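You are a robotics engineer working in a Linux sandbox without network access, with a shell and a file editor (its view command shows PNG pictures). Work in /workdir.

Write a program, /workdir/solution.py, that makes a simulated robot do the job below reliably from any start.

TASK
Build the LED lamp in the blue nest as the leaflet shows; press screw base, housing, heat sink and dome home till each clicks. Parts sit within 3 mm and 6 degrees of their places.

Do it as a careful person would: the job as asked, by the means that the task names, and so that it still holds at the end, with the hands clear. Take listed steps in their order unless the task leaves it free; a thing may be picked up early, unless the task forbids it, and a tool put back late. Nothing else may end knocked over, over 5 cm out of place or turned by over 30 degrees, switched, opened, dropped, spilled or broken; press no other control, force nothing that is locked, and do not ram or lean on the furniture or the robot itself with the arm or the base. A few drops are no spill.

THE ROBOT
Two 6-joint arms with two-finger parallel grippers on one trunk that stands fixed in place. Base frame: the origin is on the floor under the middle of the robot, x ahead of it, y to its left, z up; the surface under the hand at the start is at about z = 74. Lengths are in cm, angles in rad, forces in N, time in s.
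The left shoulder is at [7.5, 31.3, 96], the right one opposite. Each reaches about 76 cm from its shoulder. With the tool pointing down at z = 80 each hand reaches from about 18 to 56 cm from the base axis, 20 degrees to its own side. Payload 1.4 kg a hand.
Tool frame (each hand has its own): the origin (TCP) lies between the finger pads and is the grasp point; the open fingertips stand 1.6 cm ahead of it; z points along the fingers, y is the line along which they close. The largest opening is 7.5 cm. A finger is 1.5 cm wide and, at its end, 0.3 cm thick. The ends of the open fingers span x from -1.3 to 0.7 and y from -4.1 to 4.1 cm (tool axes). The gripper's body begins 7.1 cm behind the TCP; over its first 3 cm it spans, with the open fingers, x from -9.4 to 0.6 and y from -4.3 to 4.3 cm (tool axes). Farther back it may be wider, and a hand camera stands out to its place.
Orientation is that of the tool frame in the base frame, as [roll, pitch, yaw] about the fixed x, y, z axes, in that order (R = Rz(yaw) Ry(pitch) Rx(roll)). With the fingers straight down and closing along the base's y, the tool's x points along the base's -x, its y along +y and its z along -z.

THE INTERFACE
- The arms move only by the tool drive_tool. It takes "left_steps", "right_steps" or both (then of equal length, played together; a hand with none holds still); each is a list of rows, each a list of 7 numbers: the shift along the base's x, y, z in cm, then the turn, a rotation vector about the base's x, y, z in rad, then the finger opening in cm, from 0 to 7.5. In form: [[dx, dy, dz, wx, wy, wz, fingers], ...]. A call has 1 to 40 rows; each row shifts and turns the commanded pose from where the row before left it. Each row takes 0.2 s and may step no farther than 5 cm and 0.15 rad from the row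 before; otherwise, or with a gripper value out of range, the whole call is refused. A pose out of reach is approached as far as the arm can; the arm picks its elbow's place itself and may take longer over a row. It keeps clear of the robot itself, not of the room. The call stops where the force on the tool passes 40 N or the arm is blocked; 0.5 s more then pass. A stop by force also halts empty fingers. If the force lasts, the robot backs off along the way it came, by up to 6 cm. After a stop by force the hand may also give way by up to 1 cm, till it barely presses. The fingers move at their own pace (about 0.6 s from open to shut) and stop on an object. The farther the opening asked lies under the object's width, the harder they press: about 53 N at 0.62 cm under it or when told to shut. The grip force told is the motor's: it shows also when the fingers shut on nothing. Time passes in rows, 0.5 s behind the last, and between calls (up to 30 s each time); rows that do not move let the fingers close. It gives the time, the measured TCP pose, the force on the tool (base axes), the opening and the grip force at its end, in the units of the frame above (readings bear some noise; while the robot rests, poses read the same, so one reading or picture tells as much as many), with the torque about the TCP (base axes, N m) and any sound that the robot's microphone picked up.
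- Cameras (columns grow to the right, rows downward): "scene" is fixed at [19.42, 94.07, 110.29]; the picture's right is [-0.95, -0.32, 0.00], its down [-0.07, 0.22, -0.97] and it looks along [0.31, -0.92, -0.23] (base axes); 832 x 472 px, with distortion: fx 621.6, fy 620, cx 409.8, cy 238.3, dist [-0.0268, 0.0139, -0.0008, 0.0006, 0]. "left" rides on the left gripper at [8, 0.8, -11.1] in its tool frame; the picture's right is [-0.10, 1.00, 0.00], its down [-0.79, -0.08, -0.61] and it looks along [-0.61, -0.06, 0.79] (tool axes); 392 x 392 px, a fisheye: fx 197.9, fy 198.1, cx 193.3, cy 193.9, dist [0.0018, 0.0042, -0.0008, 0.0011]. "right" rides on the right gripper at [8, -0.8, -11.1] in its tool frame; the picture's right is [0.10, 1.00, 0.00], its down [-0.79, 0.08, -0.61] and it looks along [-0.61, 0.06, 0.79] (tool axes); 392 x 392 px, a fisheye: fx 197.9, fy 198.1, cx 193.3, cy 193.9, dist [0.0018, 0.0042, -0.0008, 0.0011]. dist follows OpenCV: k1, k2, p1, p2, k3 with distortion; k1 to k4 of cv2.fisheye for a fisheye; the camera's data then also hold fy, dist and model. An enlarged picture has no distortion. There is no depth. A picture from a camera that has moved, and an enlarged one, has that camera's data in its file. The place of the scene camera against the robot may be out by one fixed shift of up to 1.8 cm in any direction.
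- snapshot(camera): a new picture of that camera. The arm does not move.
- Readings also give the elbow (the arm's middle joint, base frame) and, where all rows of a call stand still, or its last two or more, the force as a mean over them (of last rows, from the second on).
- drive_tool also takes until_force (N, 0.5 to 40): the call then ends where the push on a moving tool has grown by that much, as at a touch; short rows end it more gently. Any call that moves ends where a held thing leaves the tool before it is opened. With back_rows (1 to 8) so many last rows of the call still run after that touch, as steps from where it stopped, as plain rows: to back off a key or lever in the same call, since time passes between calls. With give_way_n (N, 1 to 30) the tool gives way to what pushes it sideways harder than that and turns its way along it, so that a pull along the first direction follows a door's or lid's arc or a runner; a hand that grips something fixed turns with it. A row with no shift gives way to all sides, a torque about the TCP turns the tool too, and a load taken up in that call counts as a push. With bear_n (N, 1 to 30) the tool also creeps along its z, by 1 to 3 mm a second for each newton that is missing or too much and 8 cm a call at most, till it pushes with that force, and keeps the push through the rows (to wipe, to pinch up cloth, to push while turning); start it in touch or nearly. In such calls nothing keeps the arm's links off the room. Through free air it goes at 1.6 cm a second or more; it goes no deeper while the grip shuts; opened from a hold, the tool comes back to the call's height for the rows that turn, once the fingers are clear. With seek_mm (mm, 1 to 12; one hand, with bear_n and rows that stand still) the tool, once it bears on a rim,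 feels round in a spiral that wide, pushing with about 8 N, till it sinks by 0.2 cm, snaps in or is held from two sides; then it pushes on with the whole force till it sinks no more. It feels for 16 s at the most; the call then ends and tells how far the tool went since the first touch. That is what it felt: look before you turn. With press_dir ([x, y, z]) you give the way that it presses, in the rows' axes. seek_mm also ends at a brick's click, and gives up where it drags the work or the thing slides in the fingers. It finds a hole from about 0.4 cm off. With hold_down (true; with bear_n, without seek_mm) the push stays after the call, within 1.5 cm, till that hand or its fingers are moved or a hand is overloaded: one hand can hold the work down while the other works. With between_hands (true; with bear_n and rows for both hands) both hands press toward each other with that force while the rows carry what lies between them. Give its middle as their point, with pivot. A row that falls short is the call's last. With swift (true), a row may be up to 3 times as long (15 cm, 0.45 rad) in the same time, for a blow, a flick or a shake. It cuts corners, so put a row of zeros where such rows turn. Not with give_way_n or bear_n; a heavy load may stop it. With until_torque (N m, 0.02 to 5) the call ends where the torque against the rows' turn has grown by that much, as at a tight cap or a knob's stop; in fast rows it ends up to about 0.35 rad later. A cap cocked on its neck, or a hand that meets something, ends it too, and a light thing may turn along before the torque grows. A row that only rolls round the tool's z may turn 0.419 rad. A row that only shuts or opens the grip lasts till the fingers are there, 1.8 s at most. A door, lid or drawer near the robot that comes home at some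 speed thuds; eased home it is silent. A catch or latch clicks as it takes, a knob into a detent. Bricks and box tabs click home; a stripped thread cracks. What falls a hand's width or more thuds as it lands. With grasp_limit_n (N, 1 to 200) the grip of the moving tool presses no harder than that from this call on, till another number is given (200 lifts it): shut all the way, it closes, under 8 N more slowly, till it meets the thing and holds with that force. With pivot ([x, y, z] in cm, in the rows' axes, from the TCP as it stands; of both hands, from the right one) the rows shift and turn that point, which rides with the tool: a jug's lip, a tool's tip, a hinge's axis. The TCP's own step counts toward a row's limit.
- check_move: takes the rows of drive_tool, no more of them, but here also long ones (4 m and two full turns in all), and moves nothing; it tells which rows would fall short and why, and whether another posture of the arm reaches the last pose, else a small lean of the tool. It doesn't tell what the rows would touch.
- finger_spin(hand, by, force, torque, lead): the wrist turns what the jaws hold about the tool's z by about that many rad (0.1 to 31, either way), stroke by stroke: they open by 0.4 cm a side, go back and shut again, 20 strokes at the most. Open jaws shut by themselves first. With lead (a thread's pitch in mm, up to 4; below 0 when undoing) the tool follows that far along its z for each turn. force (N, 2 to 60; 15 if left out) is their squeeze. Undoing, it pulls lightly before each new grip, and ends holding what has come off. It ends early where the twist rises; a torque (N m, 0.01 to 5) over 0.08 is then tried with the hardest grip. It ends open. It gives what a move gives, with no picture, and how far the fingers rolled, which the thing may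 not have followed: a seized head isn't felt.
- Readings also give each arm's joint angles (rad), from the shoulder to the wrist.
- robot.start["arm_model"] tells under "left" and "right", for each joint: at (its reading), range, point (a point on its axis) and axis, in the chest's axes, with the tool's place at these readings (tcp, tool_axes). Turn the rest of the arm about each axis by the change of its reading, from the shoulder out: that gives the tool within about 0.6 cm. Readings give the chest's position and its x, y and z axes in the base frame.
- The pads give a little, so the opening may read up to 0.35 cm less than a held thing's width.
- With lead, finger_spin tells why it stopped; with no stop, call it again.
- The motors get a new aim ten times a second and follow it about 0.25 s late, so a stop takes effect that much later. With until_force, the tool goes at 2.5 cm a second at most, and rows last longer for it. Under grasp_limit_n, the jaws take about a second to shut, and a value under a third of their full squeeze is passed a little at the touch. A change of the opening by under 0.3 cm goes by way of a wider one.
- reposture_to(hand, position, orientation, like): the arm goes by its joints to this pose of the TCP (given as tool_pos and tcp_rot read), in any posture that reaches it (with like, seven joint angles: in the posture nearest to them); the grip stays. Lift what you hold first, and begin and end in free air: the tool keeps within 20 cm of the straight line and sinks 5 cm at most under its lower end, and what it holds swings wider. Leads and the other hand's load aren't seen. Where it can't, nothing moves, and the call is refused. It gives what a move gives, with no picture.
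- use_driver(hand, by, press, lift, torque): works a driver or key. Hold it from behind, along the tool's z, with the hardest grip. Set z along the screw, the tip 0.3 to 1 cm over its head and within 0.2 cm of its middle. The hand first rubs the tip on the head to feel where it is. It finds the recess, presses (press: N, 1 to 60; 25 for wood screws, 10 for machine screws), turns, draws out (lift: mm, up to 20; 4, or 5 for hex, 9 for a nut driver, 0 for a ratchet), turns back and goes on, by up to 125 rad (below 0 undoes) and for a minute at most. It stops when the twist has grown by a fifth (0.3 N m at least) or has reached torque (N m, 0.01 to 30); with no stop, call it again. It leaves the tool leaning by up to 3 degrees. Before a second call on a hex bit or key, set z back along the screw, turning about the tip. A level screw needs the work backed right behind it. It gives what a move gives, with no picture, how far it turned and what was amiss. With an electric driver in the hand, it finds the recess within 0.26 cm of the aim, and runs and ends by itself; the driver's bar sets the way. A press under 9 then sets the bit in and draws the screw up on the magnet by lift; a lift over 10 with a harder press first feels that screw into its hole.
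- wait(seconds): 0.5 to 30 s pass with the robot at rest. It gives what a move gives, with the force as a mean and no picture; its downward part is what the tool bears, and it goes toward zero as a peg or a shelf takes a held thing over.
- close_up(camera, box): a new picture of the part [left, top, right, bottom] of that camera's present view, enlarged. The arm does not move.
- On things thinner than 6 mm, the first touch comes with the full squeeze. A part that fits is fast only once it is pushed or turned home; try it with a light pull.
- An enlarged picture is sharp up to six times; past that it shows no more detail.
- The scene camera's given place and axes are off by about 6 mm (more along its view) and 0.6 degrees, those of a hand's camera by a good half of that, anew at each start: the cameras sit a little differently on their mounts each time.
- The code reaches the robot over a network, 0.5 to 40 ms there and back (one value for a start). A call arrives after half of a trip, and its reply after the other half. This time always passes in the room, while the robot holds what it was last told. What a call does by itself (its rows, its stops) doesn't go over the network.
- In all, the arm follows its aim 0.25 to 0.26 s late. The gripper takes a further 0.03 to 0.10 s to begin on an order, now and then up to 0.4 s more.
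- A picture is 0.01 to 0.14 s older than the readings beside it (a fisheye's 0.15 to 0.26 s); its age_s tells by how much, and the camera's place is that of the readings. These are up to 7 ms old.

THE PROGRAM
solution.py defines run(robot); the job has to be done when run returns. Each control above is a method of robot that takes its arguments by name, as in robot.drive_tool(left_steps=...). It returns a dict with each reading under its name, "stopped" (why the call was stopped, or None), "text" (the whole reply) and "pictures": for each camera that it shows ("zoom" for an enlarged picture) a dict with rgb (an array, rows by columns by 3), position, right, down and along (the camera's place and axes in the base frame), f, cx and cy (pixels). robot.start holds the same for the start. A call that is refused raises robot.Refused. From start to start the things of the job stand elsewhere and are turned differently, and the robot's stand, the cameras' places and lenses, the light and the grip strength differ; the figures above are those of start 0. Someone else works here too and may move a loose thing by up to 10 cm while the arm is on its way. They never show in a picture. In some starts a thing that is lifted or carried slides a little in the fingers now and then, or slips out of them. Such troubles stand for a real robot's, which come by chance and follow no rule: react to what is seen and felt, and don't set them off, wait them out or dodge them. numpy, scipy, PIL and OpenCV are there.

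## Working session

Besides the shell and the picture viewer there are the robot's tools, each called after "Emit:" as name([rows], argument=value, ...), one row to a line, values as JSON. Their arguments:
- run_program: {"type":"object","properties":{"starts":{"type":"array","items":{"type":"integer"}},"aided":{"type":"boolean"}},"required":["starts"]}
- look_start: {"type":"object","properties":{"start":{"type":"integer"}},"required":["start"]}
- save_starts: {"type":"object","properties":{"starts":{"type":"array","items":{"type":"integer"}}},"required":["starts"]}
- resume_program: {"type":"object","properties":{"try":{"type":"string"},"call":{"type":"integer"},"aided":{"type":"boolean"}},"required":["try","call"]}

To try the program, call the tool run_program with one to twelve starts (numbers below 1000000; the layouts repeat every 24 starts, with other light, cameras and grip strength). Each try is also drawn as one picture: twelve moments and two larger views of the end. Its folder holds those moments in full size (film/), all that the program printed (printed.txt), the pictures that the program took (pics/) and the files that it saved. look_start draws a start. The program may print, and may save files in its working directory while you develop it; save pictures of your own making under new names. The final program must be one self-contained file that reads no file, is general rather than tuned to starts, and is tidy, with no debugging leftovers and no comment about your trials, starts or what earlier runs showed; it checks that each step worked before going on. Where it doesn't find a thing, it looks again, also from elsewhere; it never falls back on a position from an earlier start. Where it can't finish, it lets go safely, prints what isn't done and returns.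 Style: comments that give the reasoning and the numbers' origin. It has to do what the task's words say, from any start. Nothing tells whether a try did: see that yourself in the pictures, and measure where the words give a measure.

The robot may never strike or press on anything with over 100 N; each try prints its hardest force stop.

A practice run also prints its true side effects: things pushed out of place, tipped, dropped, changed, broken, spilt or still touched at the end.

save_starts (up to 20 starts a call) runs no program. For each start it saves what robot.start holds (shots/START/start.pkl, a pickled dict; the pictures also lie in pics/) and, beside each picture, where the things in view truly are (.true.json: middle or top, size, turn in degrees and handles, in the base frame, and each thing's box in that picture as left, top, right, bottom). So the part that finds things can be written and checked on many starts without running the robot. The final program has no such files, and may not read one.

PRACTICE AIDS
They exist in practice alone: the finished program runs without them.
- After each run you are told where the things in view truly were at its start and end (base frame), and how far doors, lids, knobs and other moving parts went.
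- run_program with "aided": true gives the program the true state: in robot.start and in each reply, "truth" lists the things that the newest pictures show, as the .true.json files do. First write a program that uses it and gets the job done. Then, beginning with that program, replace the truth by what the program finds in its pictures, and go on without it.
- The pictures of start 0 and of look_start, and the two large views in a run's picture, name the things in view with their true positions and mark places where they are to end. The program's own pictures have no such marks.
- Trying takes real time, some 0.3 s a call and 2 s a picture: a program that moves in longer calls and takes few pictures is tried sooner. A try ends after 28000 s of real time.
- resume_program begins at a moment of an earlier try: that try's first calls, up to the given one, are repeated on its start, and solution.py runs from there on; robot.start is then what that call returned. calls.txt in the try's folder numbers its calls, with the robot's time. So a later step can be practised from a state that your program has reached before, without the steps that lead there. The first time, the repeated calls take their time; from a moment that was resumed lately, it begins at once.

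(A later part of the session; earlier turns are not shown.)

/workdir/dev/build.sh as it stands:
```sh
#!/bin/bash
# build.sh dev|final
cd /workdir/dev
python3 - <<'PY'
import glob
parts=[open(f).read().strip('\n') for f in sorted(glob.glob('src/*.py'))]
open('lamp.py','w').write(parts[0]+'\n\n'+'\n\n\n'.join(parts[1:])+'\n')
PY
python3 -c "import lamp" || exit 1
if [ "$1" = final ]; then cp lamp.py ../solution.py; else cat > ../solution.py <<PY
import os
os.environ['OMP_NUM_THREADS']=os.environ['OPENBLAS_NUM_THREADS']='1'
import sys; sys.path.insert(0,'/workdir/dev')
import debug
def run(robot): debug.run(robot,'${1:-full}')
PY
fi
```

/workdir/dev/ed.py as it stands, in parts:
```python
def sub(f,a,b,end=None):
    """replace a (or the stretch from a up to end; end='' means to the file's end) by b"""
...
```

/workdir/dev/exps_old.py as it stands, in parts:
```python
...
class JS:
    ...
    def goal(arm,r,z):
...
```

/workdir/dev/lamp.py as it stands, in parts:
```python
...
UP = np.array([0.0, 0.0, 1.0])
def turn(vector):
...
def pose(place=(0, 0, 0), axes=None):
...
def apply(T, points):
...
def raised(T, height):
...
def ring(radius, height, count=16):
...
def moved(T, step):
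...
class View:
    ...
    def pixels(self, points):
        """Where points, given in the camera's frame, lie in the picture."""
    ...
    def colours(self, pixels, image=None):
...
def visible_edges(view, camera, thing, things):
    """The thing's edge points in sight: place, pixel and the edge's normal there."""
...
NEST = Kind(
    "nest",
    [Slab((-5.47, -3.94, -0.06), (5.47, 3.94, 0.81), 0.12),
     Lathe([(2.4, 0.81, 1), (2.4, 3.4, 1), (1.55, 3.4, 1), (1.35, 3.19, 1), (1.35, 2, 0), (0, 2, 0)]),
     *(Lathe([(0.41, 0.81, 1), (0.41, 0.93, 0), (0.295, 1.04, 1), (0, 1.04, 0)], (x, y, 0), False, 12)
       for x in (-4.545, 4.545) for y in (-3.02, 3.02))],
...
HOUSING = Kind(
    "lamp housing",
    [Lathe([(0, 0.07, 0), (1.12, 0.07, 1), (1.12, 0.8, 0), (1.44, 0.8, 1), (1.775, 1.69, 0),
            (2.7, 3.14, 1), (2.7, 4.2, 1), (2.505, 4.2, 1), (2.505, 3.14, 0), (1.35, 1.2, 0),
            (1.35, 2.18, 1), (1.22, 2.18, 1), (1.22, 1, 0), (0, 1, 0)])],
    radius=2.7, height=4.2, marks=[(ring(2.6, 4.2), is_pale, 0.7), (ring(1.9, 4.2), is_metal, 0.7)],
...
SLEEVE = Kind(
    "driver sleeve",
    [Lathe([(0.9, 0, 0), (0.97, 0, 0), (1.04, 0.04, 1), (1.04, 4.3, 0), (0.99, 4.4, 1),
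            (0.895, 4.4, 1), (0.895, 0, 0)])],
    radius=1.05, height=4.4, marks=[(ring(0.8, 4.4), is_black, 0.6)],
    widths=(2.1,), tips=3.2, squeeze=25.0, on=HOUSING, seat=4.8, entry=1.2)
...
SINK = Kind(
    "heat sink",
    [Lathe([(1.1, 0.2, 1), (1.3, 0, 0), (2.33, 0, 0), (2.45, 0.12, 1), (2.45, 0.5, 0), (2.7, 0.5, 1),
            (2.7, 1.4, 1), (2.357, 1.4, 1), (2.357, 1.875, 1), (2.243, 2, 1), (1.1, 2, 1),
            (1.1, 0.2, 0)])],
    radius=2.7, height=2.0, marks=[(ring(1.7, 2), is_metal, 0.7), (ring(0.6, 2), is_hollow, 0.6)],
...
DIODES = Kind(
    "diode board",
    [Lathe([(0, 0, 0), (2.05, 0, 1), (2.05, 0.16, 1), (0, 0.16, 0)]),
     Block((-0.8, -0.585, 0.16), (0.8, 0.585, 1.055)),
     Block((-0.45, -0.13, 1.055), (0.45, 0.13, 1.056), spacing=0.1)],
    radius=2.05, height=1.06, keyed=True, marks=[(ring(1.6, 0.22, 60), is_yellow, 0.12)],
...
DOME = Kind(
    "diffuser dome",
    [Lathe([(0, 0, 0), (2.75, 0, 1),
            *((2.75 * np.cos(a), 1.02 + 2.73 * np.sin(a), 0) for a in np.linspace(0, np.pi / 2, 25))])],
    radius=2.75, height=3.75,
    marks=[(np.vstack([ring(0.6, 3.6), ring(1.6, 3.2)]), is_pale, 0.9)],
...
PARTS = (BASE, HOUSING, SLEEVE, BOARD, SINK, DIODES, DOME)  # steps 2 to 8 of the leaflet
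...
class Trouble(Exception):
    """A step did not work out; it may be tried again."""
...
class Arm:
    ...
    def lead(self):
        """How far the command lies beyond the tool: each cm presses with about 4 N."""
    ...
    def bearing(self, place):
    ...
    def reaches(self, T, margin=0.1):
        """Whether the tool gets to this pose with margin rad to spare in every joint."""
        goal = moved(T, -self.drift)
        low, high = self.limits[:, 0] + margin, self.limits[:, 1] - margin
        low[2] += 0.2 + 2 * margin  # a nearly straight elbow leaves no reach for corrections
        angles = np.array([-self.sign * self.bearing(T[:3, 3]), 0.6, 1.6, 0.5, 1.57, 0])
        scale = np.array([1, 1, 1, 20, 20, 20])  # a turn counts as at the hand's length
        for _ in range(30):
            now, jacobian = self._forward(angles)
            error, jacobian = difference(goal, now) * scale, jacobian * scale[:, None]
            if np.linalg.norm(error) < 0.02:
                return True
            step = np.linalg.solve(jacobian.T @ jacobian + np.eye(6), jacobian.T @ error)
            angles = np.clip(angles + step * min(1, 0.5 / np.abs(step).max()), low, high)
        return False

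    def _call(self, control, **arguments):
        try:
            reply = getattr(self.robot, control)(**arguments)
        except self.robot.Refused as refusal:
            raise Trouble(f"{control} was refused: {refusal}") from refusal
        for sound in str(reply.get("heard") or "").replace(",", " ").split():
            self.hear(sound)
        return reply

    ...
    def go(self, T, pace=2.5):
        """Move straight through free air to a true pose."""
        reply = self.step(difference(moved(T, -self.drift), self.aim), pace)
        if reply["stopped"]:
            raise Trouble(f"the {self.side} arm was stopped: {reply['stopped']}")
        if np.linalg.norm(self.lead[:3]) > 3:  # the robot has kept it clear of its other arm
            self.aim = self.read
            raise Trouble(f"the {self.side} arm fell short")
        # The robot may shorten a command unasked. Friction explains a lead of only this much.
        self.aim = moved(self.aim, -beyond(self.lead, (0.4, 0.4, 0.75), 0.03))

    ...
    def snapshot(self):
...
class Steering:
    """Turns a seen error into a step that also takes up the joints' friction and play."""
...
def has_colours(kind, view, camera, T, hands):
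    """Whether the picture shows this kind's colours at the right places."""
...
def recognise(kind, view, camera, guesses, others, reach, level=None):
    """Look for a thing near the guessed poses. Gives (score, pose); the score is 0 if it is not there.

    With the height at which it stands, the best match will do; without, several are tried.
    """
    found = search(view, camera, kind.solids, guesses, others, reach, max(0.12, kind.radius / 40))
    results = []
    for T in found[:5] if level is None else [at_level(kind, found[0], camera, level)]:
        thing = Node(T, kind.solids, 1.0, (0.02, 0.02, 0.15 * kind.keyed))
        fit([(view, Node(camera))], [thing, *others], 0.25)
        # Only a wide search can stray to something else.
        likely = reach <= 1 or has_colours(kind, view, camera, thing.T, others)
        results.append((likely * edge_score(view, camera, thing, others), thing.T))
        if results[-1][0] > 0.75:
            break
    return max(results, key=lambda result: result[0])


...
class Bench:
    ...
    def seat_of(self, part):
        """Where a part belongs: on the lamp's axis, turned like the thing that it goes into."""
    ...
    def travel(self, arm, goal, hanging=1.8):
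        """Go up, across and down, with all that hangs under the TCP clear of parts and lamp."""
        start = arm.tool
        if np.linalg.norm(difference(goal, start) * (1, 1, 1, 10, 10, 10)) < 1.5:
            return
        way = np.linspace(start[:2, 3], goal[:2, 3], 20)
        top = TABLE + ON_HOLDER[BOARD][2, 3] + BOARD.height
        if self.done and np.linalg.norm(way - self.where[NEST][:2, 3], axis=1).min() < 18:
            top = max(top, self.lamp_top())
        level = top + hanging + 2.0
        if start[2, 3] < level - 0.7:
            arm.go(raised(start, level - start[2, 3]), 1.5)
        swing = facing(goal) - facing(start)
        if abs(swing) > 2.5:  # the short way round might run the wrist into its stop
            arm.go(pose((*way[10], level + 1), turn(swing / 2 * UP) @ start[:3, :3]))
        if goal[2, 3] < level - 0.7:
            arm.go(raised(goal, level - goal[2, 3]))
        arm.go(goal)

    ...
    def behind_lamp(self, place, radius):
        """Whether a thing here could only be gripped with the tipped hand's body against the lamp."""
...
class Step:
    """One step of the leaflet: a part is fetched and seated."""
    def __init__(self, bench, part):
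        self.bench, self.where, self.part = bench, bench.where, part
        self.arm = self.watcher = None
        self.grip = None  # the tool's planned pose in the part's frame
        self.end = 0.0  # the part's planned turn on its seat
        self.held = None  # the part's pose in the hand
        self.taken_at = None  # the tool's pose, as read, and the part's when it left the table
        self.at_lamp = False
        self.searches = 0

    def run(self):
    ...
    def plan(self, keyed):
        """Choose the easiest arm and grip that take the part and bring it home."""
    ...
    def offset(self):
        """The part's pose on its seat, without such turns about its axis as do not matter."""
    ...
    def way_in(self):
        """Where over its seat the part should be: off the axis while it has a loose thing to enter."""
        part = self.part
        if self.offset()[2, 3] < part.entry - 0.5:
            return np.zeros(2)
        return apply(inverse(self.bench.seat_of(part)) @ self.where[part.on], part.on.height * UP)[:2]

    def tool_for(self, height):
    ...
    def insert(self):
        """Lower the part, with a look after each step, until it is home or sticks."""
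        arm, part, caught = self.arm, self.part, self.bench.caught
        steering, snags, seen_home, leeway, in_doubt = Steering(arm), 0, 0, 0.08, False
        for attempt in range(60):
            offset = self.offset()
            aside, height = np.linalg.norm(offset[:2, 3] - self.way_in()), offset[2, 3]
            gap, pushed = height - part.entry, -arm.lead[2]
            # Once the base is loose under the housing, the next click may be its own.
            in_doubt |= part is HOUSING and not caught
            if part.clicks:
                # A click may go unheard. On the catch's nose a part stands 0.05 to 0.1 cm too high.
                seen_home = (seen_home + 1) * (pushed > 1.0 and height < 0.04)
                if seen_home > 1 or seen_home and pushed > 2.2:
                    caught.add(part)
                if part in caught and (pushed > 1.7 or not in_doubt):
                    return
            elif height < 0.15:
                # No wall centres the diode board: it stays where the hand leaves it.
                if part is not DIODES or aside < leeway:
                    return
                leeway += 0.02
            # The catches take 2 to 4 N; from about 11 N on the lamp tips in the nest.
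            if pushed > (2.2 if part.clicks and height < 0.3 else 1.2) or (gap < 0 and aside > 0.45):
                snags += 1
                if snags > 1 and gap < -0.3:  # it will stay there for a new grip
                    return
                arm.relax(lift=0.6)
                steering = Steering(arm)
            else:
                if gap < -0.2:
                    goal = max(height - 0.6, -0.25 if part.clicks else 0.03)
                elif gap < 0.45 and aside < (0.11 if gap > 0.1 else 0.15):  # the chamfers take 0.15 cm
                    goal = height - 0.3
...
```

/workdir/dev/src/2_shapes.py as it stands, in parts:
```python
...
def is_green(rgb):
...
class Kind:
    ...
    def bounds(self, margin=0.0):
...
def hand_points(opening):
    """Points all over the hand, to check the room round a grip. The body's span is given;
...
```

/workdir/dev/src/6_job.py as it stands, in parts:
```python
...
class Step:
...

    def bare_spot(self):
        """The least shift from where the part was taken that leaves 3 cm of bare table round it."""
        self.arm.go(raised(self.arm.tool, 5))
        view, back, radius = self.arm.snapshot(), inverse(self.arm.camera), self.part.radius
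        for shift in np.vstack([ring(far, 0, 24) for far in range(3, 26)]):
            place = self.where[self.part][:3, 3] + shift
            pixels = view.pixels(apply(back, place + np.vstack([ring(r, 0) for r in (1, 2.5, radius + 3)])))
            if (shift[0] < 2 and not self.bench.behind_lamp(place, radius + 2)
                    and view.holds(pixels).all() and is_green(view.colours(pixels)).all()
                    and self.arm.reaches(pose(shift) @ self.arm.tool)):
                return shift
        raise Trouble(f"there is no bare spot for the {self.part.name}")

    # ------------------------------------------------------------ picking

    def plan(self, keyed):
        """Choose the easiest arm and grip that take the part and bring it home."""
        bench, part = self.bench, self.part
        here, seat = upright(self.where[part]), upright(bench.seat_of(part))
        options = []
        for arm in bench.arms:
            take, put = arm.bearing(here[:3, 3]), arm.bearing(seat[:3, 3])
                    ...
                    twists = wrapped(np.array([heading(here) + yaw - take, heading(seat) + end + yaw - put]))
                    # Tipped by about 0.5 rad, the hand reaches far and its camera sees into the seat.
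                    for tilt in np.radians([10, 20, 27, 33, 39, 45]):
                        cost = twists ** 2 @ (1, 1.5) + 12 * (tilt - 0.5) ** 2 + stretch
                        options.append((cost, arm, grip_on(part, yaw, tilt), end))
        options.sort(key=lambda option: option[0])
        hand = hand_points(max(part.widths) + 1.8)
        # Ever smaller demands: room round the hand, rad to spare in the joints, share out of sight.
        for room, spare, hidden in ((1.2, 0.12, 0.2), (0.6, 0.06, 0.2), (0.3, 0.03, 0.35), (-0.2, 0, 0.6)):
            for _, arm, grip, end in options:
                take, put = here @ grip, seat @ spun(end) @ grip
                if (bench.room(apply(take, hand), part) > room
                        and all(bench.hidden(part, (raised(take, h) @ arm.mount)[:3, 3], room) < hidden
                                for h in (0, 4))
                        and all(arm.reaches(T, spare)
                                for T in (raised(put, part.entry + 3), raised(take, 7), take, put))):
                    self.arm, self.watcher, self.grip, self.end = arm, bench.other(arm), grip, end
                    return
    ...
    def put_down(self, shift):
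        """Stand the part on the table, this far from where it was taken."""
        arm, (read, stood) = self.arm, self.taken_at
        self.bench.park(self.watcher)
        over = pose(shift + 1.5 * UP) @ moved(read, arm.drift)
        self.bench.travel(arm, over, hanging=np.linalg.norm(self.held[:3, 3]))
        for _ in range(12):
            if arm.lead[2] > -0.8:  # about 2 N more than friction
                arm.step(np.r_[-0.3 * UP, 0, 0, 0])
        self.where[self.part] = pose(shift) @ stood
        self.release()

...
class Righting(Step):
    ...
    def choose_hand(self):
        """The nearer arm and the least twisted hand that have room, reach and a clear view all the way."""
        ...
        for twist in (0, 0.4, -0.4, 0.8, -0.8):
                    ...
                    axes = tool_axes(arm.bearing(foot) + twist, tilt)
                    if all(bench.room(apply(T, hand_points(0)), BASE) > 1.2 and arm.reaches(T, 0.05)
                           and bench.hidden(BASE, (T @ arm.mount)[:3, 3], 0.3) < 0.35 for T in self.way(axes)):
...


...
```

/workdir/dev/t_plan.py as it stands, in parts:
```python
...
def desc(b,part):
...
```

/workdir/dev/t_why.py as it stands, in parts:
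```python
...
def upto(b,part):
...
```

```bash
cd /workdir/dev; cp -r src src_061; cat ed.py; python3 - <<'E'
from ed import *
sub(F,'''        # Only a wide search can stray to something else.
        likely = reach <= 1 or has_colours(kind, view, camera, thing.T, others)
''','''        # Only a wide search can stray to something else, or to where a mere sliver of the thing would show.
        shown, whole = (len(visible_edges(view, camera, thing, [thing, *rest])[0]) for rest in (others, []))
        likely = reach <= 1 or shown > whole / 3 and has_colours(kind, view, camera, thing.T, others)
''')
sub(J,"BASE) > 1.2 and arm.reaches(T, 0.05)","BASE) > 0.6 and arm.reaches(T, 0.1)")
sub(A,'''        low[2] += 0.2 + 2 * margin  # a nearly straight elbow leaves no reach for corrections
''','''        low[2] += 0.2 + 2 * margin  # the elbow is straight at 0.24; a margin of 0.2 keeps 2.3 cm of reach
''')
sub(A,'''    def _call(self, control''','''    def aloft(self, T, level):
        """The pose raised to this level, and tipped outward as far as the arm's reach demands."""
        T, axis = raised(T, level - T[2, 3]), turn(self.bearing(T[:3, 3]) * UP) @ (0, -1, 0)
        tipped = [moved(T, np.r_[0, 0, 0, angle * axis]) for angle in (0, 0.08, 0.16, 0.24)]
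        return next((T for margin in (0.18, 0.1, 0) for T in tipped if self.reaches(T, margin)), T)

    def _call(self, control''')
sub(A,'''        if np.linalg.norm(self.lead[:3]) > 3:  # the robot has kept it clear of its other arm
''','''        if np.linalg.norm(self.lead[:3]) > 3:  # out of reach, or kept clear of the other arm
''')
sub(A,'''        # The robot may shorten a command unasked. Friction explains a lead of only this much.
        self.aim''','''        self.trim_lead()

    def trim_lead(self):
        """The robot may shorten a command unasked. In free air, friction explains a lead of only this much."""
        self.aim''')
sub(B,"arm.go(raised(start, level - start[2, 3]), 1.5)","arm.go(arm.aloft(start, level), 1.5)")
sub(B,"arm.go(raised(goal, level - goal[2, 3]))","arm.go(arm.aloft(goal, level))")
sub(J,'''        for room, spare, hidden in ((1.2, 0.12, 0.2), (0.6, 0.06, 0.2), (0.3, 0.03, 0.35), (-0.2, 0, 0.6)):
''','''        demands = (1.2, 0.23, 0.2), (1.2, 0.17, 0.2), (0.6, 0.12, 0.2), (0.3, 0.05, 0.35), (-0.2, 0, 0.6)
        for room, spare, hidden in demands:
''')
sub(J,'''    def bare_spot(self):''','''    def bare_spot(self):
        """Carry the part over the nearest free table, and see that it is bare. Gives the shift to there."""
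        bench, arm, part, stood = self.bench, self.arm, self.part, self.where[self.part]
        grip = stood @ inverse(self.held)
        bulk = np.vstack([apply(stood, part.bounds()), apply(grip, hand_points(7.5))])
        floor = apply(stood, np.vstack([ring(r, 0) for r in (1, 2.5, part.radius + 1.5)]))
        for shift in np.vstack([ring(far, 0, 24) for far in range(6, 36, 2)]):
            if ((stood - self.where[NEST])[0, 3] + shift[0] < 2  # farther back stands the leaflet
                    and bench.room(bulk + shift, part) > 3 and arm.reaches(pose(shift + 8 * UP) @ grip, 0.2)):
                bench.travel(arm, pose(shift + 8 * UP) @ grip, hanging=np.linalg.norm(self.held[:3, 3]))
                view = arm.snapshot()
                if is_green(view.colours(view.pixels(apply(inverse(arm.camera), floor + shift)))).mean() > 0.95:
                    return shift
        raise Trouble(f"there is no bare spot for the {part.name}")

''',end='''    # ------------------------------------------------------------ picking''')
sub(J,"over = pose(shift + 1.5 * UP) @ moved(read, arm.drift)","over = pose(shift + 2 * UP) @ moved(read, arm.drift)")
sub(J,'''        for _ in range(12):
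            if arm.lead[2] > -0.8:''','''        for _ in range(16):
            if arm.lead[2] > -0.8:''')
E
sed -n 50,72p src/6_job.py; ./build.sh full; cat t_why.py | head -20; python3 t_plan.py
```

```text
def sub(f,a,b,end=None):
    """replace a (or the stretch from a up to end; end='' means to the file's end) by b"""
    f='/workdir/dev/'+f; s=open(f).read(); assert s.count(a)==1,(s.count(a),a); i=s.index(a)
    j=i+len(a) if end is None else len(s) if end=='' else s.index(end,i+1)
    open(f,'w').write(s[:i]+b+s[j:])
V,S,A,F,B,J=('src/'+n+'.py' for n in ('1_vision','2_shapes','3_arm','4_find','5_bench','6_job'))
            with reported():
                self.locate()
                if not self.bench.behind_lamp(self.where[self.part][:3, 3], self.part.radius):
                    return
                self.pick(keyed=False)
                self.put_down(self.bare_spot())
                return
            self.let_go()

    def bare_spot(self):
        """Carry the part over the nearest free table, and see that it is bare. Gives the shift to there."""
        bench, arm, part, stood = self.bench, self.arm, self.part, self.where[self.part]
        grip = stood @ inverse(self.held)
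        bulk = np.vstack([apply(stood, part.bounds()), apply(grip, hand_points(7.5))])
        floor = apply(stood, np.vstack([ring(r, 0) for r in (1, 2.5, part.radius + 1.5)]))
        for shift in np.vstack([ring(far, 0, 24) for far in range(6, 36, 2)]):
            if ((stood - self.where[NEST])[0, 3] + shift[0] < 2  # farther back stands the leaflet
                    and bench.room(bulk + shift, part) > 3 and arm.reaches(pose(shift + 8 * UP) @ grip, 0.2)):
                bench.travel(arm, pose(shift + 8 * UP) @ grip, hanging=np.linalg.norm(self.held[:3, 3]))
                view = arm.snapshot()
                if is_green(view.colours(view.pixels(apply(inverse(arm.camera), floor + shift)))).mean() > 0.95:
                    return shift
        raise Trouble(f"there is no bare spot for the {part.name}")
from layouts import *
import sys
def lean(T): return np.degrees(np.arccos(np.clip(-T[2,2],-1,1)))
def upto(b,part):
    for p in PARTS[:PARTS.index(part)]: b.where[p]=b.seat_of(p); b.done.append(p)
def margin(arm,T):
    ok=[m for m in np.arange(-.1,.32,.02) if arm.reaches(T,m)]
    return max(ok) if ok else -1
if __name__=='__main__':
  for n in (12,18,3,7,17,21,13):
    b=bench(n); upto(b,BOARD); here=b.where[BOARD]; hand=hand_points(1.96)
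    for arm in b.arms:
        for yaw in (0,np.pi):
            row=[]
            for tilt in (-20,-10,0,10,20,27,33,45):
                take=here@grip_on(BOARD,yaw,np.radians(tilt))
                row.append(f"{tilt}: m{margin(arm,take):.2f}/{margin(arm,raised(take,4)):.2f}/{margin(arm,raised(take,7)):.2f} h{max(b.hidden(BOARD,(raised(take,h)@arm.mount)[:3,3],0.3) for h in (0,4)):.1f}" if margin(arm,take)>-1 else '-')
            print(n,arm.side[0],f'{np.degrees(facing(take)):.0f}',*row,sep=' | ')
 0 l -31/27 r1.8 m0.30  |l -22/27 r2.0 m0.30  |   ---- none ----   |l -20/27 r2.7 m0.30 e|l -48/27 r5.6 m0.30  |l -20/27 r5.3 m0.30  |r  19/33 r8.8 m0.30  
 1 l -64/27 r1.5 m0.30  |r   7/27 r4.5 m0.30  |r -46/27 r5.5 m0.30  |l -13/33 r2.7 m0.30 e|r  50/27 r3.0 m0.30  |l -13/33 r5.3 m0.30  |r  65/27 r2.1 m0.30  
 2 r  34/27 r2.2 m0.30  |r  20/27 r5.5 m0.30  |l -44/33 r3.1 m0.24  |l  -8/27 r2.7 m0.30 e|r  46/27 r3.1 m0.30  |l  -8/27 r5.3 m0.30  |l -34/27 r3.0 m0.30  
 3 l -31/27 r3.8 m0.30  |r  17/27 r2.9 m0.30  |r  58/27 r3.2 m0.30  |l -33/33 r2.7 m0.30 e|r  27/27 r4.1 m0.30  |l -33/33 r5.3 m0.30  |r   8/27 r6.2 m0.30  
 4 l -22/39 r1.0 m0.18! |l -27/27 r3.4 m0.30  |l -48/33 r4.1 m0.24  |l -11/27 r2.7 m0.30 e|l -53/27 r9.0 m0.30  |l -11/27 r5.3 m0.30  |   ---- none ----   
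 5 l -48/27 r1.4 m0.30  |r  26/27 r4.8 m0.30  |l -36/33 r2.1 m0.26  |l  -9/27 r2.7 m0.30 e|r  41/27 r1.3 m0.30  |l  -9/27 r5.3 m0.30  |l -36/27 r3.4 m0.30  
 6 l -41/27 r1.3 m0.24  |l -13/33 r4.7 m0.24  |r  37/39 r9.0 m0.30  |l  27/27 r2.7 m0.30 e|l -34/27 r2.7 m0.30  |l  27/27 r5.3 m0.30  |l -19/45 r1.4 m0.22  
 7 r  11/27 r3.7 m0.30  |r  10/27 r5.5 m0.30  |l -69/27 r4.7 m0.30  |l -28/27 r2.7 m0.30 e|r  23/27 r2.9 m0.30  |l -28/27 r5.3 m0.30  |l -48/27 r2.7 m0.30  
 8 l  -6/27 r2.8 m0.30  |r  37/27 r4.9 m0.30  |r  74/45 r1.6 m0.24  |l   1/27 r2.7 m0.30 e|r  15/27 r2.1 m0.30  |l   1/27 r5.3 m0.30  |r  27/27 r3.0 m0.30  
 9 r  36/27 r2.3 m0.30  |l -23/33 r4.5 m0.30  |r  -2/27 r4.1 m0.30  |r -17/27 r2.7 m0.26 e|r  12/27 r4.9 m0.30  |l -17/39 r5.4 m0.30  |r -10/27 r9.0 m0.30  
10 l -22/39 r3.4 m0.24  |r  26/45 r1.9 m0.24  |r   7/27 r2.0 m0.30  |l -29/33 r2.7 m0.30 e|r  22/27 r3.3 m0.30  |l -29/33 r5.3 m0.30  |r  18/27 r6.6 m0.30  
11 r  39/27 r1.5 m0.30  |r   5/27 r1.8 m0.30  |r  25/27 r9.0 m0.30  |r  33/27 r2.7 m0.24 e|l -26/27 r3.1 m0.30  |l -57/33 r5.6 m0.30  |r   0/27 r1.5 m0.30  
12 l -28/27 r0.7 m0.20! |l -26/27 r8.1 m0.30  |r  30/27 r3.7 m0.30  |l -21/33 r2.7 m0.30 e|r  20/27 r2.3 m0.28  |l -21/33 r5.3 m0.30  |r  34/27 r4.6 m0.30  
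13 r  22/39 r1.0 m0.12! |r  21/27 r2.0 m0.30  |r  62/27 r4.3 m0.30  |l  12/33 r2.7 m0.30 e|r  -0/27 r4.0 m0.30  |l  12/33 r5.3 m0.30  |r  16/27 r7.4 m0.30  
14 l -13/27 r3.2 m0.30  |r  15/39 r1.8 m0.26  |r  70/33 r8.3 m0.30  |l -20/27 r2.7 m0.30 e|l -46/27 r4.2 m0.30  |l -20/27 r5.3 m0.30  |l -12/27 r2.7 m0.22  
15 r  37/27 r2.7 m0.30  |r  23/27 r3.6 m0.30  |r  56/27 r8.6 m0.30  |l  36/27 r2.7 m0.30 e|r  23/27 r5.7 m0.30  |l  36/27 r5.3 m0.30  |l -29/20 r0.0 m0.22! 
16 l -48/27 r2.5 m0.30  |l -38/27 r1.7 m0.30  |l -55/27 r2.4 m0.30  |l   2/27 r2.7 m0.30 e|r  24/33 r1.2 m0.30  |l   2/27 r5.3 m0.30  |l -46/27 r3.4 m0.30  
17 l -34/27 r5.2 m0.30  |l -26/39 r2.2 m0.28  |l -64/27 r4.2 m0.30  |l  23/33 r2.7 m0.30 e|r  10/27 r4.2 m0.30  |l  23/33 r5.3 m0.30  |r  20/27 r2.9 m0.30  
18 r  26/27 r2.5 m0.30  |l -36/27 r6.0 m0.30  |r  18/27 r7.5 m0.30  |l -16/33 r2.7 m0.30 e|r  18/27 r3.7 m0.30  |l -16/33 r5.3 m0.30  |l -77/45 r-0.1 m0.18! 
19 l   8/27 r4.2 m0.30  |l -41/27 r2.0 m0.30  |l -34/27 r1.3 m0.30  |l  -1/27 r2.7 m0.30 e|r  15/33 r9.0 m0.30  |l  -1/27 r5.3 m0.30  |l -50/27 r2.2 m0.30  
20 l -16/27 r4.5 m0.30  |r  45/27 r4.2 m0.30  |r  -6/27 r4.5 m0.30  |l -10/27 r2.7 m0.30 e|r  25/33 r1.8 m0.26  |l -10/27 r5.3 m0.30  |r  19/27 r4.4 m0.30  
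21 l   9/27 r4.3 m0.30  |l -26/27 r4.2 m0.30  |l -10/27 r2.6 m0.30  |l -13/27 r2.7 m0.30 e|r  18/33 r7.1 m0.30  |l -13/27 r5.3 m0.30  |l -23/27 r0.7 m0.06! 
22 r  12/27 r3.5 m0.30  |r  53/27 r3.0 m0.30  |r  32/27 r7.2 m0.30  |l  37/33 r2.7 m0.30 e|r  22/27 r2.5 m0.22  |l -53/33 r6.5 m0.30  |r -15/27 r8.6 m0.30  
23 l -23/27 r1.3 m0.30  |l -32/27 r2.7 m0.22  |r  60/27 r1.4 m0.30  |l  11/27 r2.7 m0.30 e|r  29/27 r4.4 m0.30  |l  11/27 r5.3 m0.30  |r  13/27 r9.0 m0.24  
9.806820392608643
```

```bash
cd /workdir/dev; python3 - <<'E'
from ed import *
sub(J,'''        if self.offset()[2, 3] < part.entry - 0.5:
            return np.zeros(2)
        return apply(inverse(self.bench.seat_of(part)) @ self.where[part.on], part.on.height * UP)[:2]
''','''        # The driver board's tab is dark on dark and may be misjudged: after a snag the axis gets a try.
        if self.offset()[2, 3] < part.entry - 0.5 or part is DIODES and self.snags % 2:
            return np.zeros(2)
        top = apply(inverse(self.bench.seat_of(part)) @ self.where[part.on], part.on.height * UP)
        return np.clip(top[:2], -0.2, 0.2)  # the sleeve's play in its socket
''')
sub(J,'''        self.searches = 0
''','''        self.searches = self.snags = 0
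''')
sub(J,'''        steering, snags, seen_home, leeway, in_doubt = Steering(arm), 0, 0, 0.08, False
''','''        steering, seen_home, on_rim, leeway, in_doubt = Steering(arm), 0, 0, 0.08, False
        self.snags = 0
''')
sub(J,'''            gap, pushed = height - part.entry, -arm.lead[2]
''','''            gap = height - part.entry
            if gap > 0.4:
                arm.trim_lead()
            pushed, on_rim = -arm.lead[2], (on_rim + 1) * (abs(gap) < 0.1)
''')
sub(J,'''or (gap < 0 and aside > 0.45):
                snags += 1
                if snags > 1 and''','''or gap < 0 and aside > 0.45 or on_rim > 5:
                self.snags += 1
                if self.snags > 1 and''')
E
./build.sh full; python3 names.py; cat > t_spot.py <<'E'
from t_plan import *
for n,part in ((0,SLEEVE),(4,DOME),(15,DOME),(18,DOME),(21,DOME),(8,SLEEVE),(5,SLEEVE),(22,SINK),(11,DOME),(20,SINK)):
    b=bench(n); upto(b,HOUSING); s=Step(b,part); beh=b.behind_lamp(b.where[part][:3,3],part.radius); s.plan(False); s.held=inverse(s.grip)
    b.travel=lambda *a,**k:None
    class Vw:
        pixels=colours=lambda s,p:np.tile([20.,200,150],(len(p),1))
    s.arm.snapshot=Vw; t=time.time()
    sh=s.bare_spot(); print(n,part.name,beh,NESTS[n],desc(b,part),b.where[part][:2,3],(b.where[part][:3,3]+sh).round(1),round(time.time()-t,2),end=' ')
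    b.where[part]=pose(sh)@b.where[part]; T=b.where[part]; out=[]
    for p in PARTS[1:]:
        c=bench(n); c.where[part]=T; upto(c,p); out.append(desc(c,p)[10:])
    print(*out)
E
python3 t_spot.py
```

```text
undefined set()
unused []
long []
0 driver sleeve True (51, 5) l -35/27 r0.8 m0.24!  [56.1  6.1] [38.1  6.1 74. ] 1.35 2.0 m0.30   4.1 m0.30   2.7 m0.30 e 5.6 m0.30   5.3 m0.30   8.8 m0.30  
4 diffuser dome True (51, 10) l  -5/27 r1.3 m0.20   [57.7  6.1] [38.4  0.9 74. ] 0.33 3.4 m0.30   4.1 m0.24   2.7 m0.30 e 3.4 m0.30   5.3 m0.30   4.7 m0.30  
15 diffuser dome True (46, 5) l  -9/20 r1.4 m0.20   [53.4  4. ] [35.4  4.  74. ] 0.27 3.6 m0.30   8.6 m0.30   2.7 m0.30 e 5.7 m0.30   5.3 m0.30   1.5 m0.30  
18 diffuser dome True (51, 0) l -17/39 r1.3 m0.30   [59.3  2.8] [43.7 18.4 74. ] 0.15 4.2 m0.30   7.5 m0.30   2.7 m0.30 e 3.7 m0.30   3.3 m0.30   4.3 m0.30  
21 diffuser dome True (51, 5) l -23/33 r1.6 m0.22   [61.   6.6] [44.  23.6 74. ] 2.19 3.3 m0.30   2.6 m0.30   2.7 m0.30 e 7.1 m0.30   4.4 m0.30   4.3 m0.30  
8 driver sleeve True (46, 5) l  12/33 r3.4 m0.24   [55.2  3.8] [41.1 17.9 74. ] 0.08 4.9 m0.30   4.5 m0.30   2.7 m0.30 e 2.1 m0.30   5.3 m0.30   3.0 m0.30  
5 driver sleeve True (46, 5) l -16/33 r3.4 m0.26   [57.8  4.6] [40.8 21.6 74. ] 0.08 4.8 m0.30   4.1 m0.30   2.7 m0.30 e 1.3 m0.30   5.3 m0.30   3.4 m0.30  
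22 heat sink True (46, -5) r  22/27 r3.4 m0.22   [58.4 -8.4] [ 47.1 -19.7  74. ] 0.06 3.0 m0.30   3.1 m0.30   2.7 m0.30 e 4.1 m0.30   6.5 m0.30   8.6 m0.30  
11 diffuser dome True (46, -5) r  20/27 r1.6 m0.30   [ 54.8 -11.8] [ 42.7 -18.8  74. ] 0.03 1.8 m0.30   9.0 m0.30   2.7 m0.24 e 3.1 m0.30   5.6 m0.30   2.7 m0.30  
20 heat sink False (46, 0) r  25/33 r1.8 m0.26   [58.9 -5.8] [ 47.9 -24.9  74. ] 0.08 4.2 m0.30   4.5 m0.30   2.7 m0.30 e 2.8 m0.30   5.3 m0.30   4.4 m0.30  
```

Emit:
run_program(starts=[252,253,255,258,260,261,262,264,268,270,272,275], aided=true)

```text
start 252: the program ran to its end; ended at 569 s after 364 calls; force stops 0; side effects: none; picture: runs/062_start252/film.png
truly, at the start (base frame, cm): driver sleeve middle [46.8, -15.2, 76.2], turned -92.0 degrees; driver board middle [56.5, 15.9, 77.7], turned -111.0 degrees; diode board middle [58.4, 20.8, 76.3], turned -111.0 degrees; screw base middle [56.3, 3.3, 75.3], turned -53.0 degrees; lamp housing middle [38.9, 13.8, 76.1], turned 41.0 degrees; heat sink middle [57.6, -11.5, 75.0], turned 94.0 degrees; diffuser dome middle [40.7, -7.0, 75.9], turned -100.0 degrees; parts holder middle [56.5, 15.9, 75.0], turned -111.0 degrees
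truly, at the end (base frame, cm): driver sleeve middle [46.8, -15.2, 76.2], turned -92.0 degrees; driver board middle [56.5, 15.9, 77.7], turned -111.0 degrees; diode board middle [58.4, 20.8, 76.3], turned -111.0 degrees; screw base middle [50.7, 16.7, 75.3], turned -2.0 degrees; lamp housing middle [38.9, 13.8, 76.1], turned 41.0 degrees; heat sink middle [57.6, -11.5, 75.0], turned 94.0 degrees; diffuser dome middle [40.7, -7.0, 75.9], turned -100.0 degrees; parts holder middle [56.5, 15.9, 75.0], turned -111.0 degrees
Trouble: the screw base is not where it was seen.
Trouble: the tipped screw base is not where it was seen.
Trouble: the screw base is not where it was seen.
Trouble: the screw base is not where it was seen.
Trouble: the screw base is not where it was seen.
Trouble: the screw base is not where it was seen.
Trouble: the screw base is not where it was seen.
Trouble: the screw base is not where it was seen.
Trouble: the screw base is not where it was seen.
Trouble: the screw base is not where it was seen.
Trouble: the screw base could not be seated.
Not fitted, or not heard to click home: screw base, lamp housing, driver sleeve, driver board, heat sink, diode board, diffuser dome.
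real 788s cpu 201s done 0

start 253: the program ran to its end; ended at 639 s after 625 calls; force stops 0; side effects: none; picture: runs/062_start253/film.png
truly, at the start (base frame, cm): driver sleeve middle [55.9, -19.0, 76.2], turned -31.0 degrees; driver board middle [52.3, 16.9, 77.7], turned -78.0 degrees; diode board middle [51.3, 22.0, 76.3], turned -78.0 degrees; screw base middle [65.5, -6.4, 75.3], turned -95.0 degrees; lamp housing middle [53.7, -11.8, 76.1], turned 98.0 degrees; heat sink middle [53.0, -30.3, 75.0], turned -56.0 degrees; diffuser dome middle [44.3, -19.3, 75.9], turned -3.0 degrees; parts holder middle [52.3, 16.9, 75.0], turned -78.0 degrees
truly, at the end (base frame, cm): driver sleeve middle [51.0, 0.0, 81.0], turned -92.0 degrees; driver board middle [51.0, 0.0, 81.7], turned -93.0 degrees; diode board middle [50.9, 0.0, 84.1], turned -93.0 degrees; screw base middle [51.0, 0.0, 77.3], turned -66.0 degrees; lamp housing middle [51.0, 0.0, 79.9], turned 108.0 degrees; heat sink middle [51.0, 0.0, 82.5], turned -25.0 degrees; diffuser dome middle [51.0, 0.0, 84.8], turned 13.0 degrees; parts holder middle [52.3, 16.9, 75.0], turned -78.0 degrees
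Trouble: the screw base is not where it was seen.
Trouble: the screw base is not where it was seen.
The lamp is built; screw base, housing, heat sink and dome are home.
real 935s cpu 92s done 7

start 255: the program ran to its end; ended at 685 s after 687 calls; force stops 0; side effects: none; picture: runs/062_start255/film.png
truly, at the start (base frame, cm): driver sleeve middle [56.6, -24.8, 76.2], turned 144.0 degrees; driver board middle [48.1, 24.1, 77.7], turned -54.0 degrees; diode board middle [45.0, 28.3, 76.3], turned -54.0 degrees; screw base middle [35.9, -7.8, 75.3], turned -48.0 degrees; lamp housing middle [34.6, -17.7, 76.1], turned -89.0 degrees; heat sink middle [47.1, -12.3, 75.0], turned -167.0 degrees; diffuser dome middle [53.4, 4.0, 75.9], turned 129.0 degrees; parts holder middle [48.1, 24.1, 75.0], turned -54.0 degrees; leaflet middle [71.2, -0.7, 87.3], turned -86.0 degrees
truly, at the end (base frame, cm): driver sleeve middle [46.0, 5.0, 81.0], turned -90.0 degrees; driver board middle [46.0, 5.0, 81.7], turned -90.0 degrees; diode board middle [46.1, 5.0, 84.1], turned -90.0 degrees; screw base middle [46.0, 5.0, 77.3], turned -45.0 degrees; lamp housing middle [46.0, 5.0, 79.9], turned -71.0 degrees; heat sink middle [46.0, 5.0, 82.5], turned -150.0 degrees; diffuser dome middle [46.0, 5.0, 84.8], turned 128.0 degrees; parts holder middle [48.1, 24.1, 75.0], turned -54.0 degrees
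Trouble: the screw base is not where it was seen.
The lamp is built; screw base, housing, heat sink and dome are home.
real 982s cpu 61s done 7

start 258: the program ran to its end; ended at 567 s after 582 calls; force stops 0; side effects: none; picture: runs/062_start258/film.png
truly, at the start (base frame, cm): driver sleeve middle [42.0, -18.5, 76.2], turned -98.0 degrees; driver board middle [52.9, 17.7, 77.7], turned -106.0 degrees; diode board middle [54.3, 22.7, 76.3], turned -106.0 degrees; screw base middle [45.1, -11.1, 75.3], turned 104.0 degrees; lamp housing middle [38.4, 6.1, 76.1], turned -135.0 degrees; heat sink middle [54.2, -14.0, 75.0], turned -3.0 degrees; diffuser dome middle [59.3, 2.8, 75.9], turned 154.0 degrees
truly, at the end (base frame, cm): driver sleeve middle [51.0, 0.0, 81.0], turned -92.0 degrees; driver board middle [51.0, 0.0, 81.7], turned -93.0 degrees; diode board middle [51.1, -0.1, 84.1], turned -93.0 degrees; screw base middle [51.0, 0.0, 77.3], turned 106.0 degrees; lamp housing middle [51.0, 0.0, 79.9], turned -135.0 degrees; heat sink middle [51.0, 0.0, 82.5], turned 9.0 degrees; diffuser dome middle [51.0, 0.0, 84.8], turned 136.0 degrees; parts holder middle [52.9, 17.7, 75.0], turned -106.0 degrees
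The lamp is built; screw base, housing, heat sink and dome are home.
real 805s cpu 42s done 7

start 260: the program ran to its end; ended at 670 s after 692 calls; force stops 0; side effects: none; picture: runs/062_start260/film.png
truly, at the start (base frame, cm): driver sleeve middle [42.0, -14.3, 76.2], turned -148.0 degrees; driver board middle [50.3, 21.0, 77.7], turned -100.0 degrees; diode board middle [51.2, 26.1, 76.3], turned -100.0 degrees; screw base middle [35.9, 21.6, 75.3], turned 23.0 degrees; lamp housing middle [33.8, -2.0, 76.1], turned -175.0 degrees; heat sink middle [58.9, -5.8, 75.0], turned -66.0 degrees; diffuser dome middle [51.0, -14.9, 75.9], turned 37.0 degrees; parts holder middle [50.3, 21.0, 75.0], turned -100.0 degrees
truly, at the end (base frame, cm): driver sleeve middle [45.9, 0.0, 81.0], turned -97.0 degrees; driver board middle [45.9, 0.0, 81.7], turned -97.0 degrees; diode board middle [46.0, 0.0, 84.1], turned -97.0 degrees; screw base middle [46.0, 0.0, 77.3], turned -4.0 degrees; lamp housing middle [46.0, 0.0, 79.9], turned 169.0 degrees; heat sink middle [46.0, 0.0, 82.5], turned -60.0 degrees; diffuser dome middle [46.0, 0.0, 84.8], turned 49.0 degrees; parts holder middle [50.3, 20.9, 75.0], turned -100.0 degrees
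The lamp is built; screw base, housing, heat sink and dome are home.
real 944s cpu 50s done 7

start 261: the program ran to its end; ended at 712 s after 693 calls; force stops 0; side effects: none; picture: runs/062_start261/film.png
truly, at the start (base frame, cm): driver sleeve middle [41.2, 0.1, 76.2], turned 124.0 degrees; driver board middle [53.7, 24.7, 77.7], turned -103.0 degrees; diode board middle [54.8, 29.7, 76.3], turned -103.0 degrees; screw base middle [35.8, 34.7, 75.3], turned 54.0 degrees; lamp housing middle [43.0, 11.8, 76.1], turned 83.0 degrees; heat sink middle [59.3, -13.1, 75.0], turned -160.0 degrees; diffuser dome middle [61.0, 6.6, 75.9], turned 177.0 degrees
truly, at the end (base frame, cm): driver sleeve middle [51.0, 5.0, 81.0], turned 92.0 degrees; diode board middle [51.0, 5.0, 84.1], turned -90.0 degrees; screw base middle [51.0, 5.0, 77.3], turned 16.0 degrees; lamp housing middle [51.0, 5.0, 79.9], turned 79.0 degrees; heat sink middle [51.0, 5.0, 82.5], turned -125.0 degrees; diffuser dome middle [51.0, 5.0, 84.8], turned 156.0 degrees; parts holder middle [53.7, 24.7, 75.0], turned -103.0 degrees
Trouble: the right arm was stopped: stopped in row 7 (right hand): the held thing left the tool; the commanded pose is now the measured one.
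Trouble: the heat sink has slipped out of the fingers.
Trouble: the heat sink has slipped out of the fingers.
The lamp is built; screw base, housing, heat sink and dome are home.
real 967s cpu 52s done 7

start 262: the program ran to its end; ended at 619 s after 608 calls; force stops 0; side effects: none; picture: runs/062_start262/film.png
truly, at the start (base frame, cm): driver sleeve middle [41.0, -22.7, 76.2], turned -72.0 degrees; driver board middle [46.1, 15.9, 77.7], turned -53.0 degrees; diode board middle [43.0, 20.1, 76.3], turned -53.0 degrees; screw base middle [53.0, -20.3, 75.3], turned -148.0 degrees; lamp housing middle [30.2, 1.6, 76.1], turned -60.0 degrees; heat sink middle [58.4, -8.4, 75.0], turned 128.0 degrees; diffuser dome middle [40.0, -39.0, 75.9], turned -156.0 degrees; parts holder middle [46.1, 15.9, 75.0], turned -53.0 degrees
truly, at the end (base frame, cm): driver sleeve middle [46.0, -5.0, 81.0], turned -89.0 degrees; driver board middle [46.0, -5.0, 81.7], turned -89.0 degrees; diode board middle [46.0, -5.1, 84.1], turned -90.0 degrees; screw base middle [46.0, -5.0, 77.3], turned -123.0 degrees; lamp housing middle [46.0, -5.0, 79.9], turned -82.0 degrees; heat sink middle [46.0, -5.0, 82.5], turned 145.0 degrees; diffuser dome middle [46.0, -5.0, 84.8], turned -108.0 degrees; parts holder middle [46.1, 15.9, 75.0], turned -54.0 degrees
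Trouble: the screw base is not where it was seen.
The lamp is built; screw base, housing, heat sink and dome are home.
real 863s cpu 57s done 7

start 264: the program ran to its end; ended at 582 s after 587 calls; force stops 0; side effects: none; picture: runs/062_start264/film.png
truly, at the start (base frame, cm): driver sleeve middle [56.1, 6.1, 76.2], turned -142.0 degrees; driver board middle [52.2, 27.2, 77.7], turned -110.0 degrees; diode board middle [53.9, 32.1, 76.3], turned -110.0 degrees; screw base middle [32.2, 14.1, 75.3], turned 134.0 degrees; lamp housing middle [46.1, 13.4, 76.1], turned 85.0 degrees; heat sink middle [37.6, -4.6, 75.0], turned -111.0 degrees; diffuser dome middle [44.8, -16.3, 75.9], turned -89.0 degrees
truly, at the end (base frame, cm): driver sleeve middle [51.0, 5.0, 81.0], turned -85.0 degrees; driver board middle [50.9, 5.0, 81.7], turned -86.0 degrees; diode board middle [51.0, 5.0, 84.1], turned -86.0 degrees; screw base middle [51.0, 5.0, 77.3], turned 139.0 degrees; lamp housing middle [51.0, 5.0, 79.9], turned 84.0 degrees; heat sink middle [51.0, 5.0, 82.5], turned -88.0 degrees; diffuser dome middle [51.0, 5.0, 84.8], turned -66.0 degrees; parts holder middle [52.1, 27.2, 75.0], turned -110.0 degrees
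The lamp is built; screw base, housing, heat sink and dome are home.
real 804s cpu 43s done 7

start 268: the program ran to its end; ended at 608 s after 615 calls; force stops 0; side effects: none; picture: runs/062_start268/film.png
truly, at the start (base frame, cm): driver sleeve middle [52.2, -5.6, 76.2], turned -127.0 degrees; driver board middle [45.6, 32.3, 77.7], turned -101.0 degrees; diode board middle [46.6, 37.4, 76.3], turned -101.0 degrees; screw base middle [64.2, 6.4, 75.3], turned -175.0 degrees; lamp housing middle [40.6, 12.1, 76.1], turned 91.0 degrees; heat sink middle [38.6, -13.6, 75.0], turned 59.0 degrees; diffuser dome middle [57.7, 6.1, 75.9], turned 18.0 degrees; parts holder middle [45.6, 32.3, 75.0], turned -101.0 degrees
truly, at the end (base frame, cm): driver board middle [51.0, 9.9, 81.7], turned -85.0 degrees; diode board middle [51.0, 9.9, 84.1], turned -87.0 degrees; screw base middle [51.0, 10.0, 77.3], turned -151.0 degrees; lamp housing middle [51.0, 10.0, 79.9], turned 98.0 degrees; heat sink middle [51.0, 10.0, 82.5], turned 93.0 degrees; diffuser dome middle [51.0, 10.0, 84.8], turned 42.0 degrees; parts holder middle [45.6, 32.3, 75.0], turned -101.0 degrees
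Trouble: the screw base is not where it was seen.
The lamp is built; screw base, housing, heat sink and dome are home.
real 870s cpu 56s done 7

start 270: the program ran to its end; ended at 544 s after 590 calls; force stops 0; side effects: none; picture: runs/062_start270/film.png
truly, at the start (base frame, cm): driver sleeve middle [48.7, -17.2, 76.2], turned 99.0 degrees; driver board middle [38.4, 24.4, 77.7], turned -63.0 degrees; diode board middle [36.1, 29.0, 76.3], turned -63.0 degrees; screw base middle [54.0, 1.4, 75.3], turned -164.0 degrees; lamp housing middle [62.9, 16.5, 76.1], turned 38.0 degrees; heat sink middle [38.0, 8.3, 75.0], turned -52.0 degrees; diffuser dome middle [62.1, -1.7, 75.9], turned -120.0 degrees; parts holder middle [38.4, 24.4, 75.0], turned -63.0 degrees
truly, at the end (base frame, cm): driver sleeve middle [51.0, 10.0, 81.0], turned 90.0 degrees; driver board middle [51.0, 9.9, 81.7], turned -90.0 degrees; diode board middle [51.1, 10.0, 84.1], turned -91.0 degrees; screw base middle [51.0, 10.0, 77.3], turned -157.0 degrees; lamp housing middle [51.0, 10.0, 79.9], turned 18.0 degrees; heat sink middle [51.0, 10.0, 82.5], turned -39.0 degrees; diffuser dome middle [51.0, 10.0, 84.8], turned -124.0 degrees; parts holder middle [38.4, 24.4, 75.0], turned -63.0 degrees
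The lamp is built; screw base, housing, heat sink and dome are home.
real 849s cpu 49s done 7

start 272: the program ran to its end; ended at 606 s after 622 calls; force stops 0; side effects: none; picture: runs/062_start272/film.png
truly, at the start (base frame, cm): driver sleeve middle [55.2, 3.8, 76.2], turned -13.0 degrees; driver board middle [49.0, 24.4, 77.7], turned -89.0 degrees; diode board middle [49.0, 29.6, 76.3], turned -89.0 degrees; screw base middle [56.4, 24.3, 75.3], turned 88.0 degrees; lamp housing middle [34.6, -8.5, 76.1], turned 50.0 degrees; heat sink middle [54.0, -17.3, 75.0], turned -99.0 degrees; diffuser dome middle [47.6, -8.5, 75.9], turned 100.0 degrees; parts holder middle [49.0, 24.4, 75.0], turned -89.0 degrees
truly, at the end (base frame, cm): driver sleeve middle [46.1, 5.0, 81.0], turned -85.0 degrees; driver board middle [46.1, 5.1, 81.7], turned -84.0 degrees; diode board middle [46.0, 5.0, 84.1], turned -86.0 degrees; screw base middle [46.0, 5.0, 77.3], turned 68.0 degrees; lamp housing middle [46.0, 5.0, 79.9], turned 26.0 degrees; heat sink middle [46.0, 5.0, 82.5], turned -69.0 degrees; diffuser dome middle [46.0, 5.0, 84.8], turned 118.0 degrees; parts holder middle [49.0, 24.4, 75.0], turned -89.0 degrees
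Trouble: the lamp housing is not where it was seen.
The lamp is built; screw base, housing, heat sink and dome are home.
real 856s cpu 49s done 7

start 275: the program ran to its end; ended at 591 s after 611 calls; force stops 0; side effects: none; picture: runs/062_start275/film.png
truly, at the start (base frame, cm): driver sleeve middle [53.2, -33.8, 76.2], turned -72.0 degrees; driver board middle [35.1, 15.6, 77.7], turned -57.0 degrees; diode board middle [32.2, 19.9, 76.3], turned -57.0 degrees; screw base middle [31.0, -16.3, 75.3], turned -35.0 degrees; lamp housing middle [54.1, -25.9, 76.1], turned 111.0 degrees; heat sink middle [53.2, 6.9, 75.0], turned 127.0 degrees; diffuser dome middle [54.8, -11.8, 75.9], turned -88.0 degrees; parts holder middle [35.1, 15.6, 75.0], turned -57.0 degrees
truly, at the end (base frame, cm): driver sleeve middle [46.0, -5.0, 81.0], turned -92.0 degrees; driver board middle [46.0, -5.1, 81.7], turned -92.0 degrees; diode board middle [46.0, -5.0, 84.1], turned -91.0 degrees; screw base middle [46.0, -5.0, 77.3], turned -53.0 degrees; lamp housing middle [46.0, -5.0, 79.9], turned 138.0 degrees; heat sink middle [46.0, -5.0, 82.5], turned 112.0 degrees; diffuser dome middle [46.0, -5.0, 84.8], turned -73.0 degrees; parts holder middle [35.1, 15.6, 75.0], turned -57.0 degrees
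The lamp is built; screw base, housing, heat sink and dome are home.
real 844s cpu 45s done 7
```

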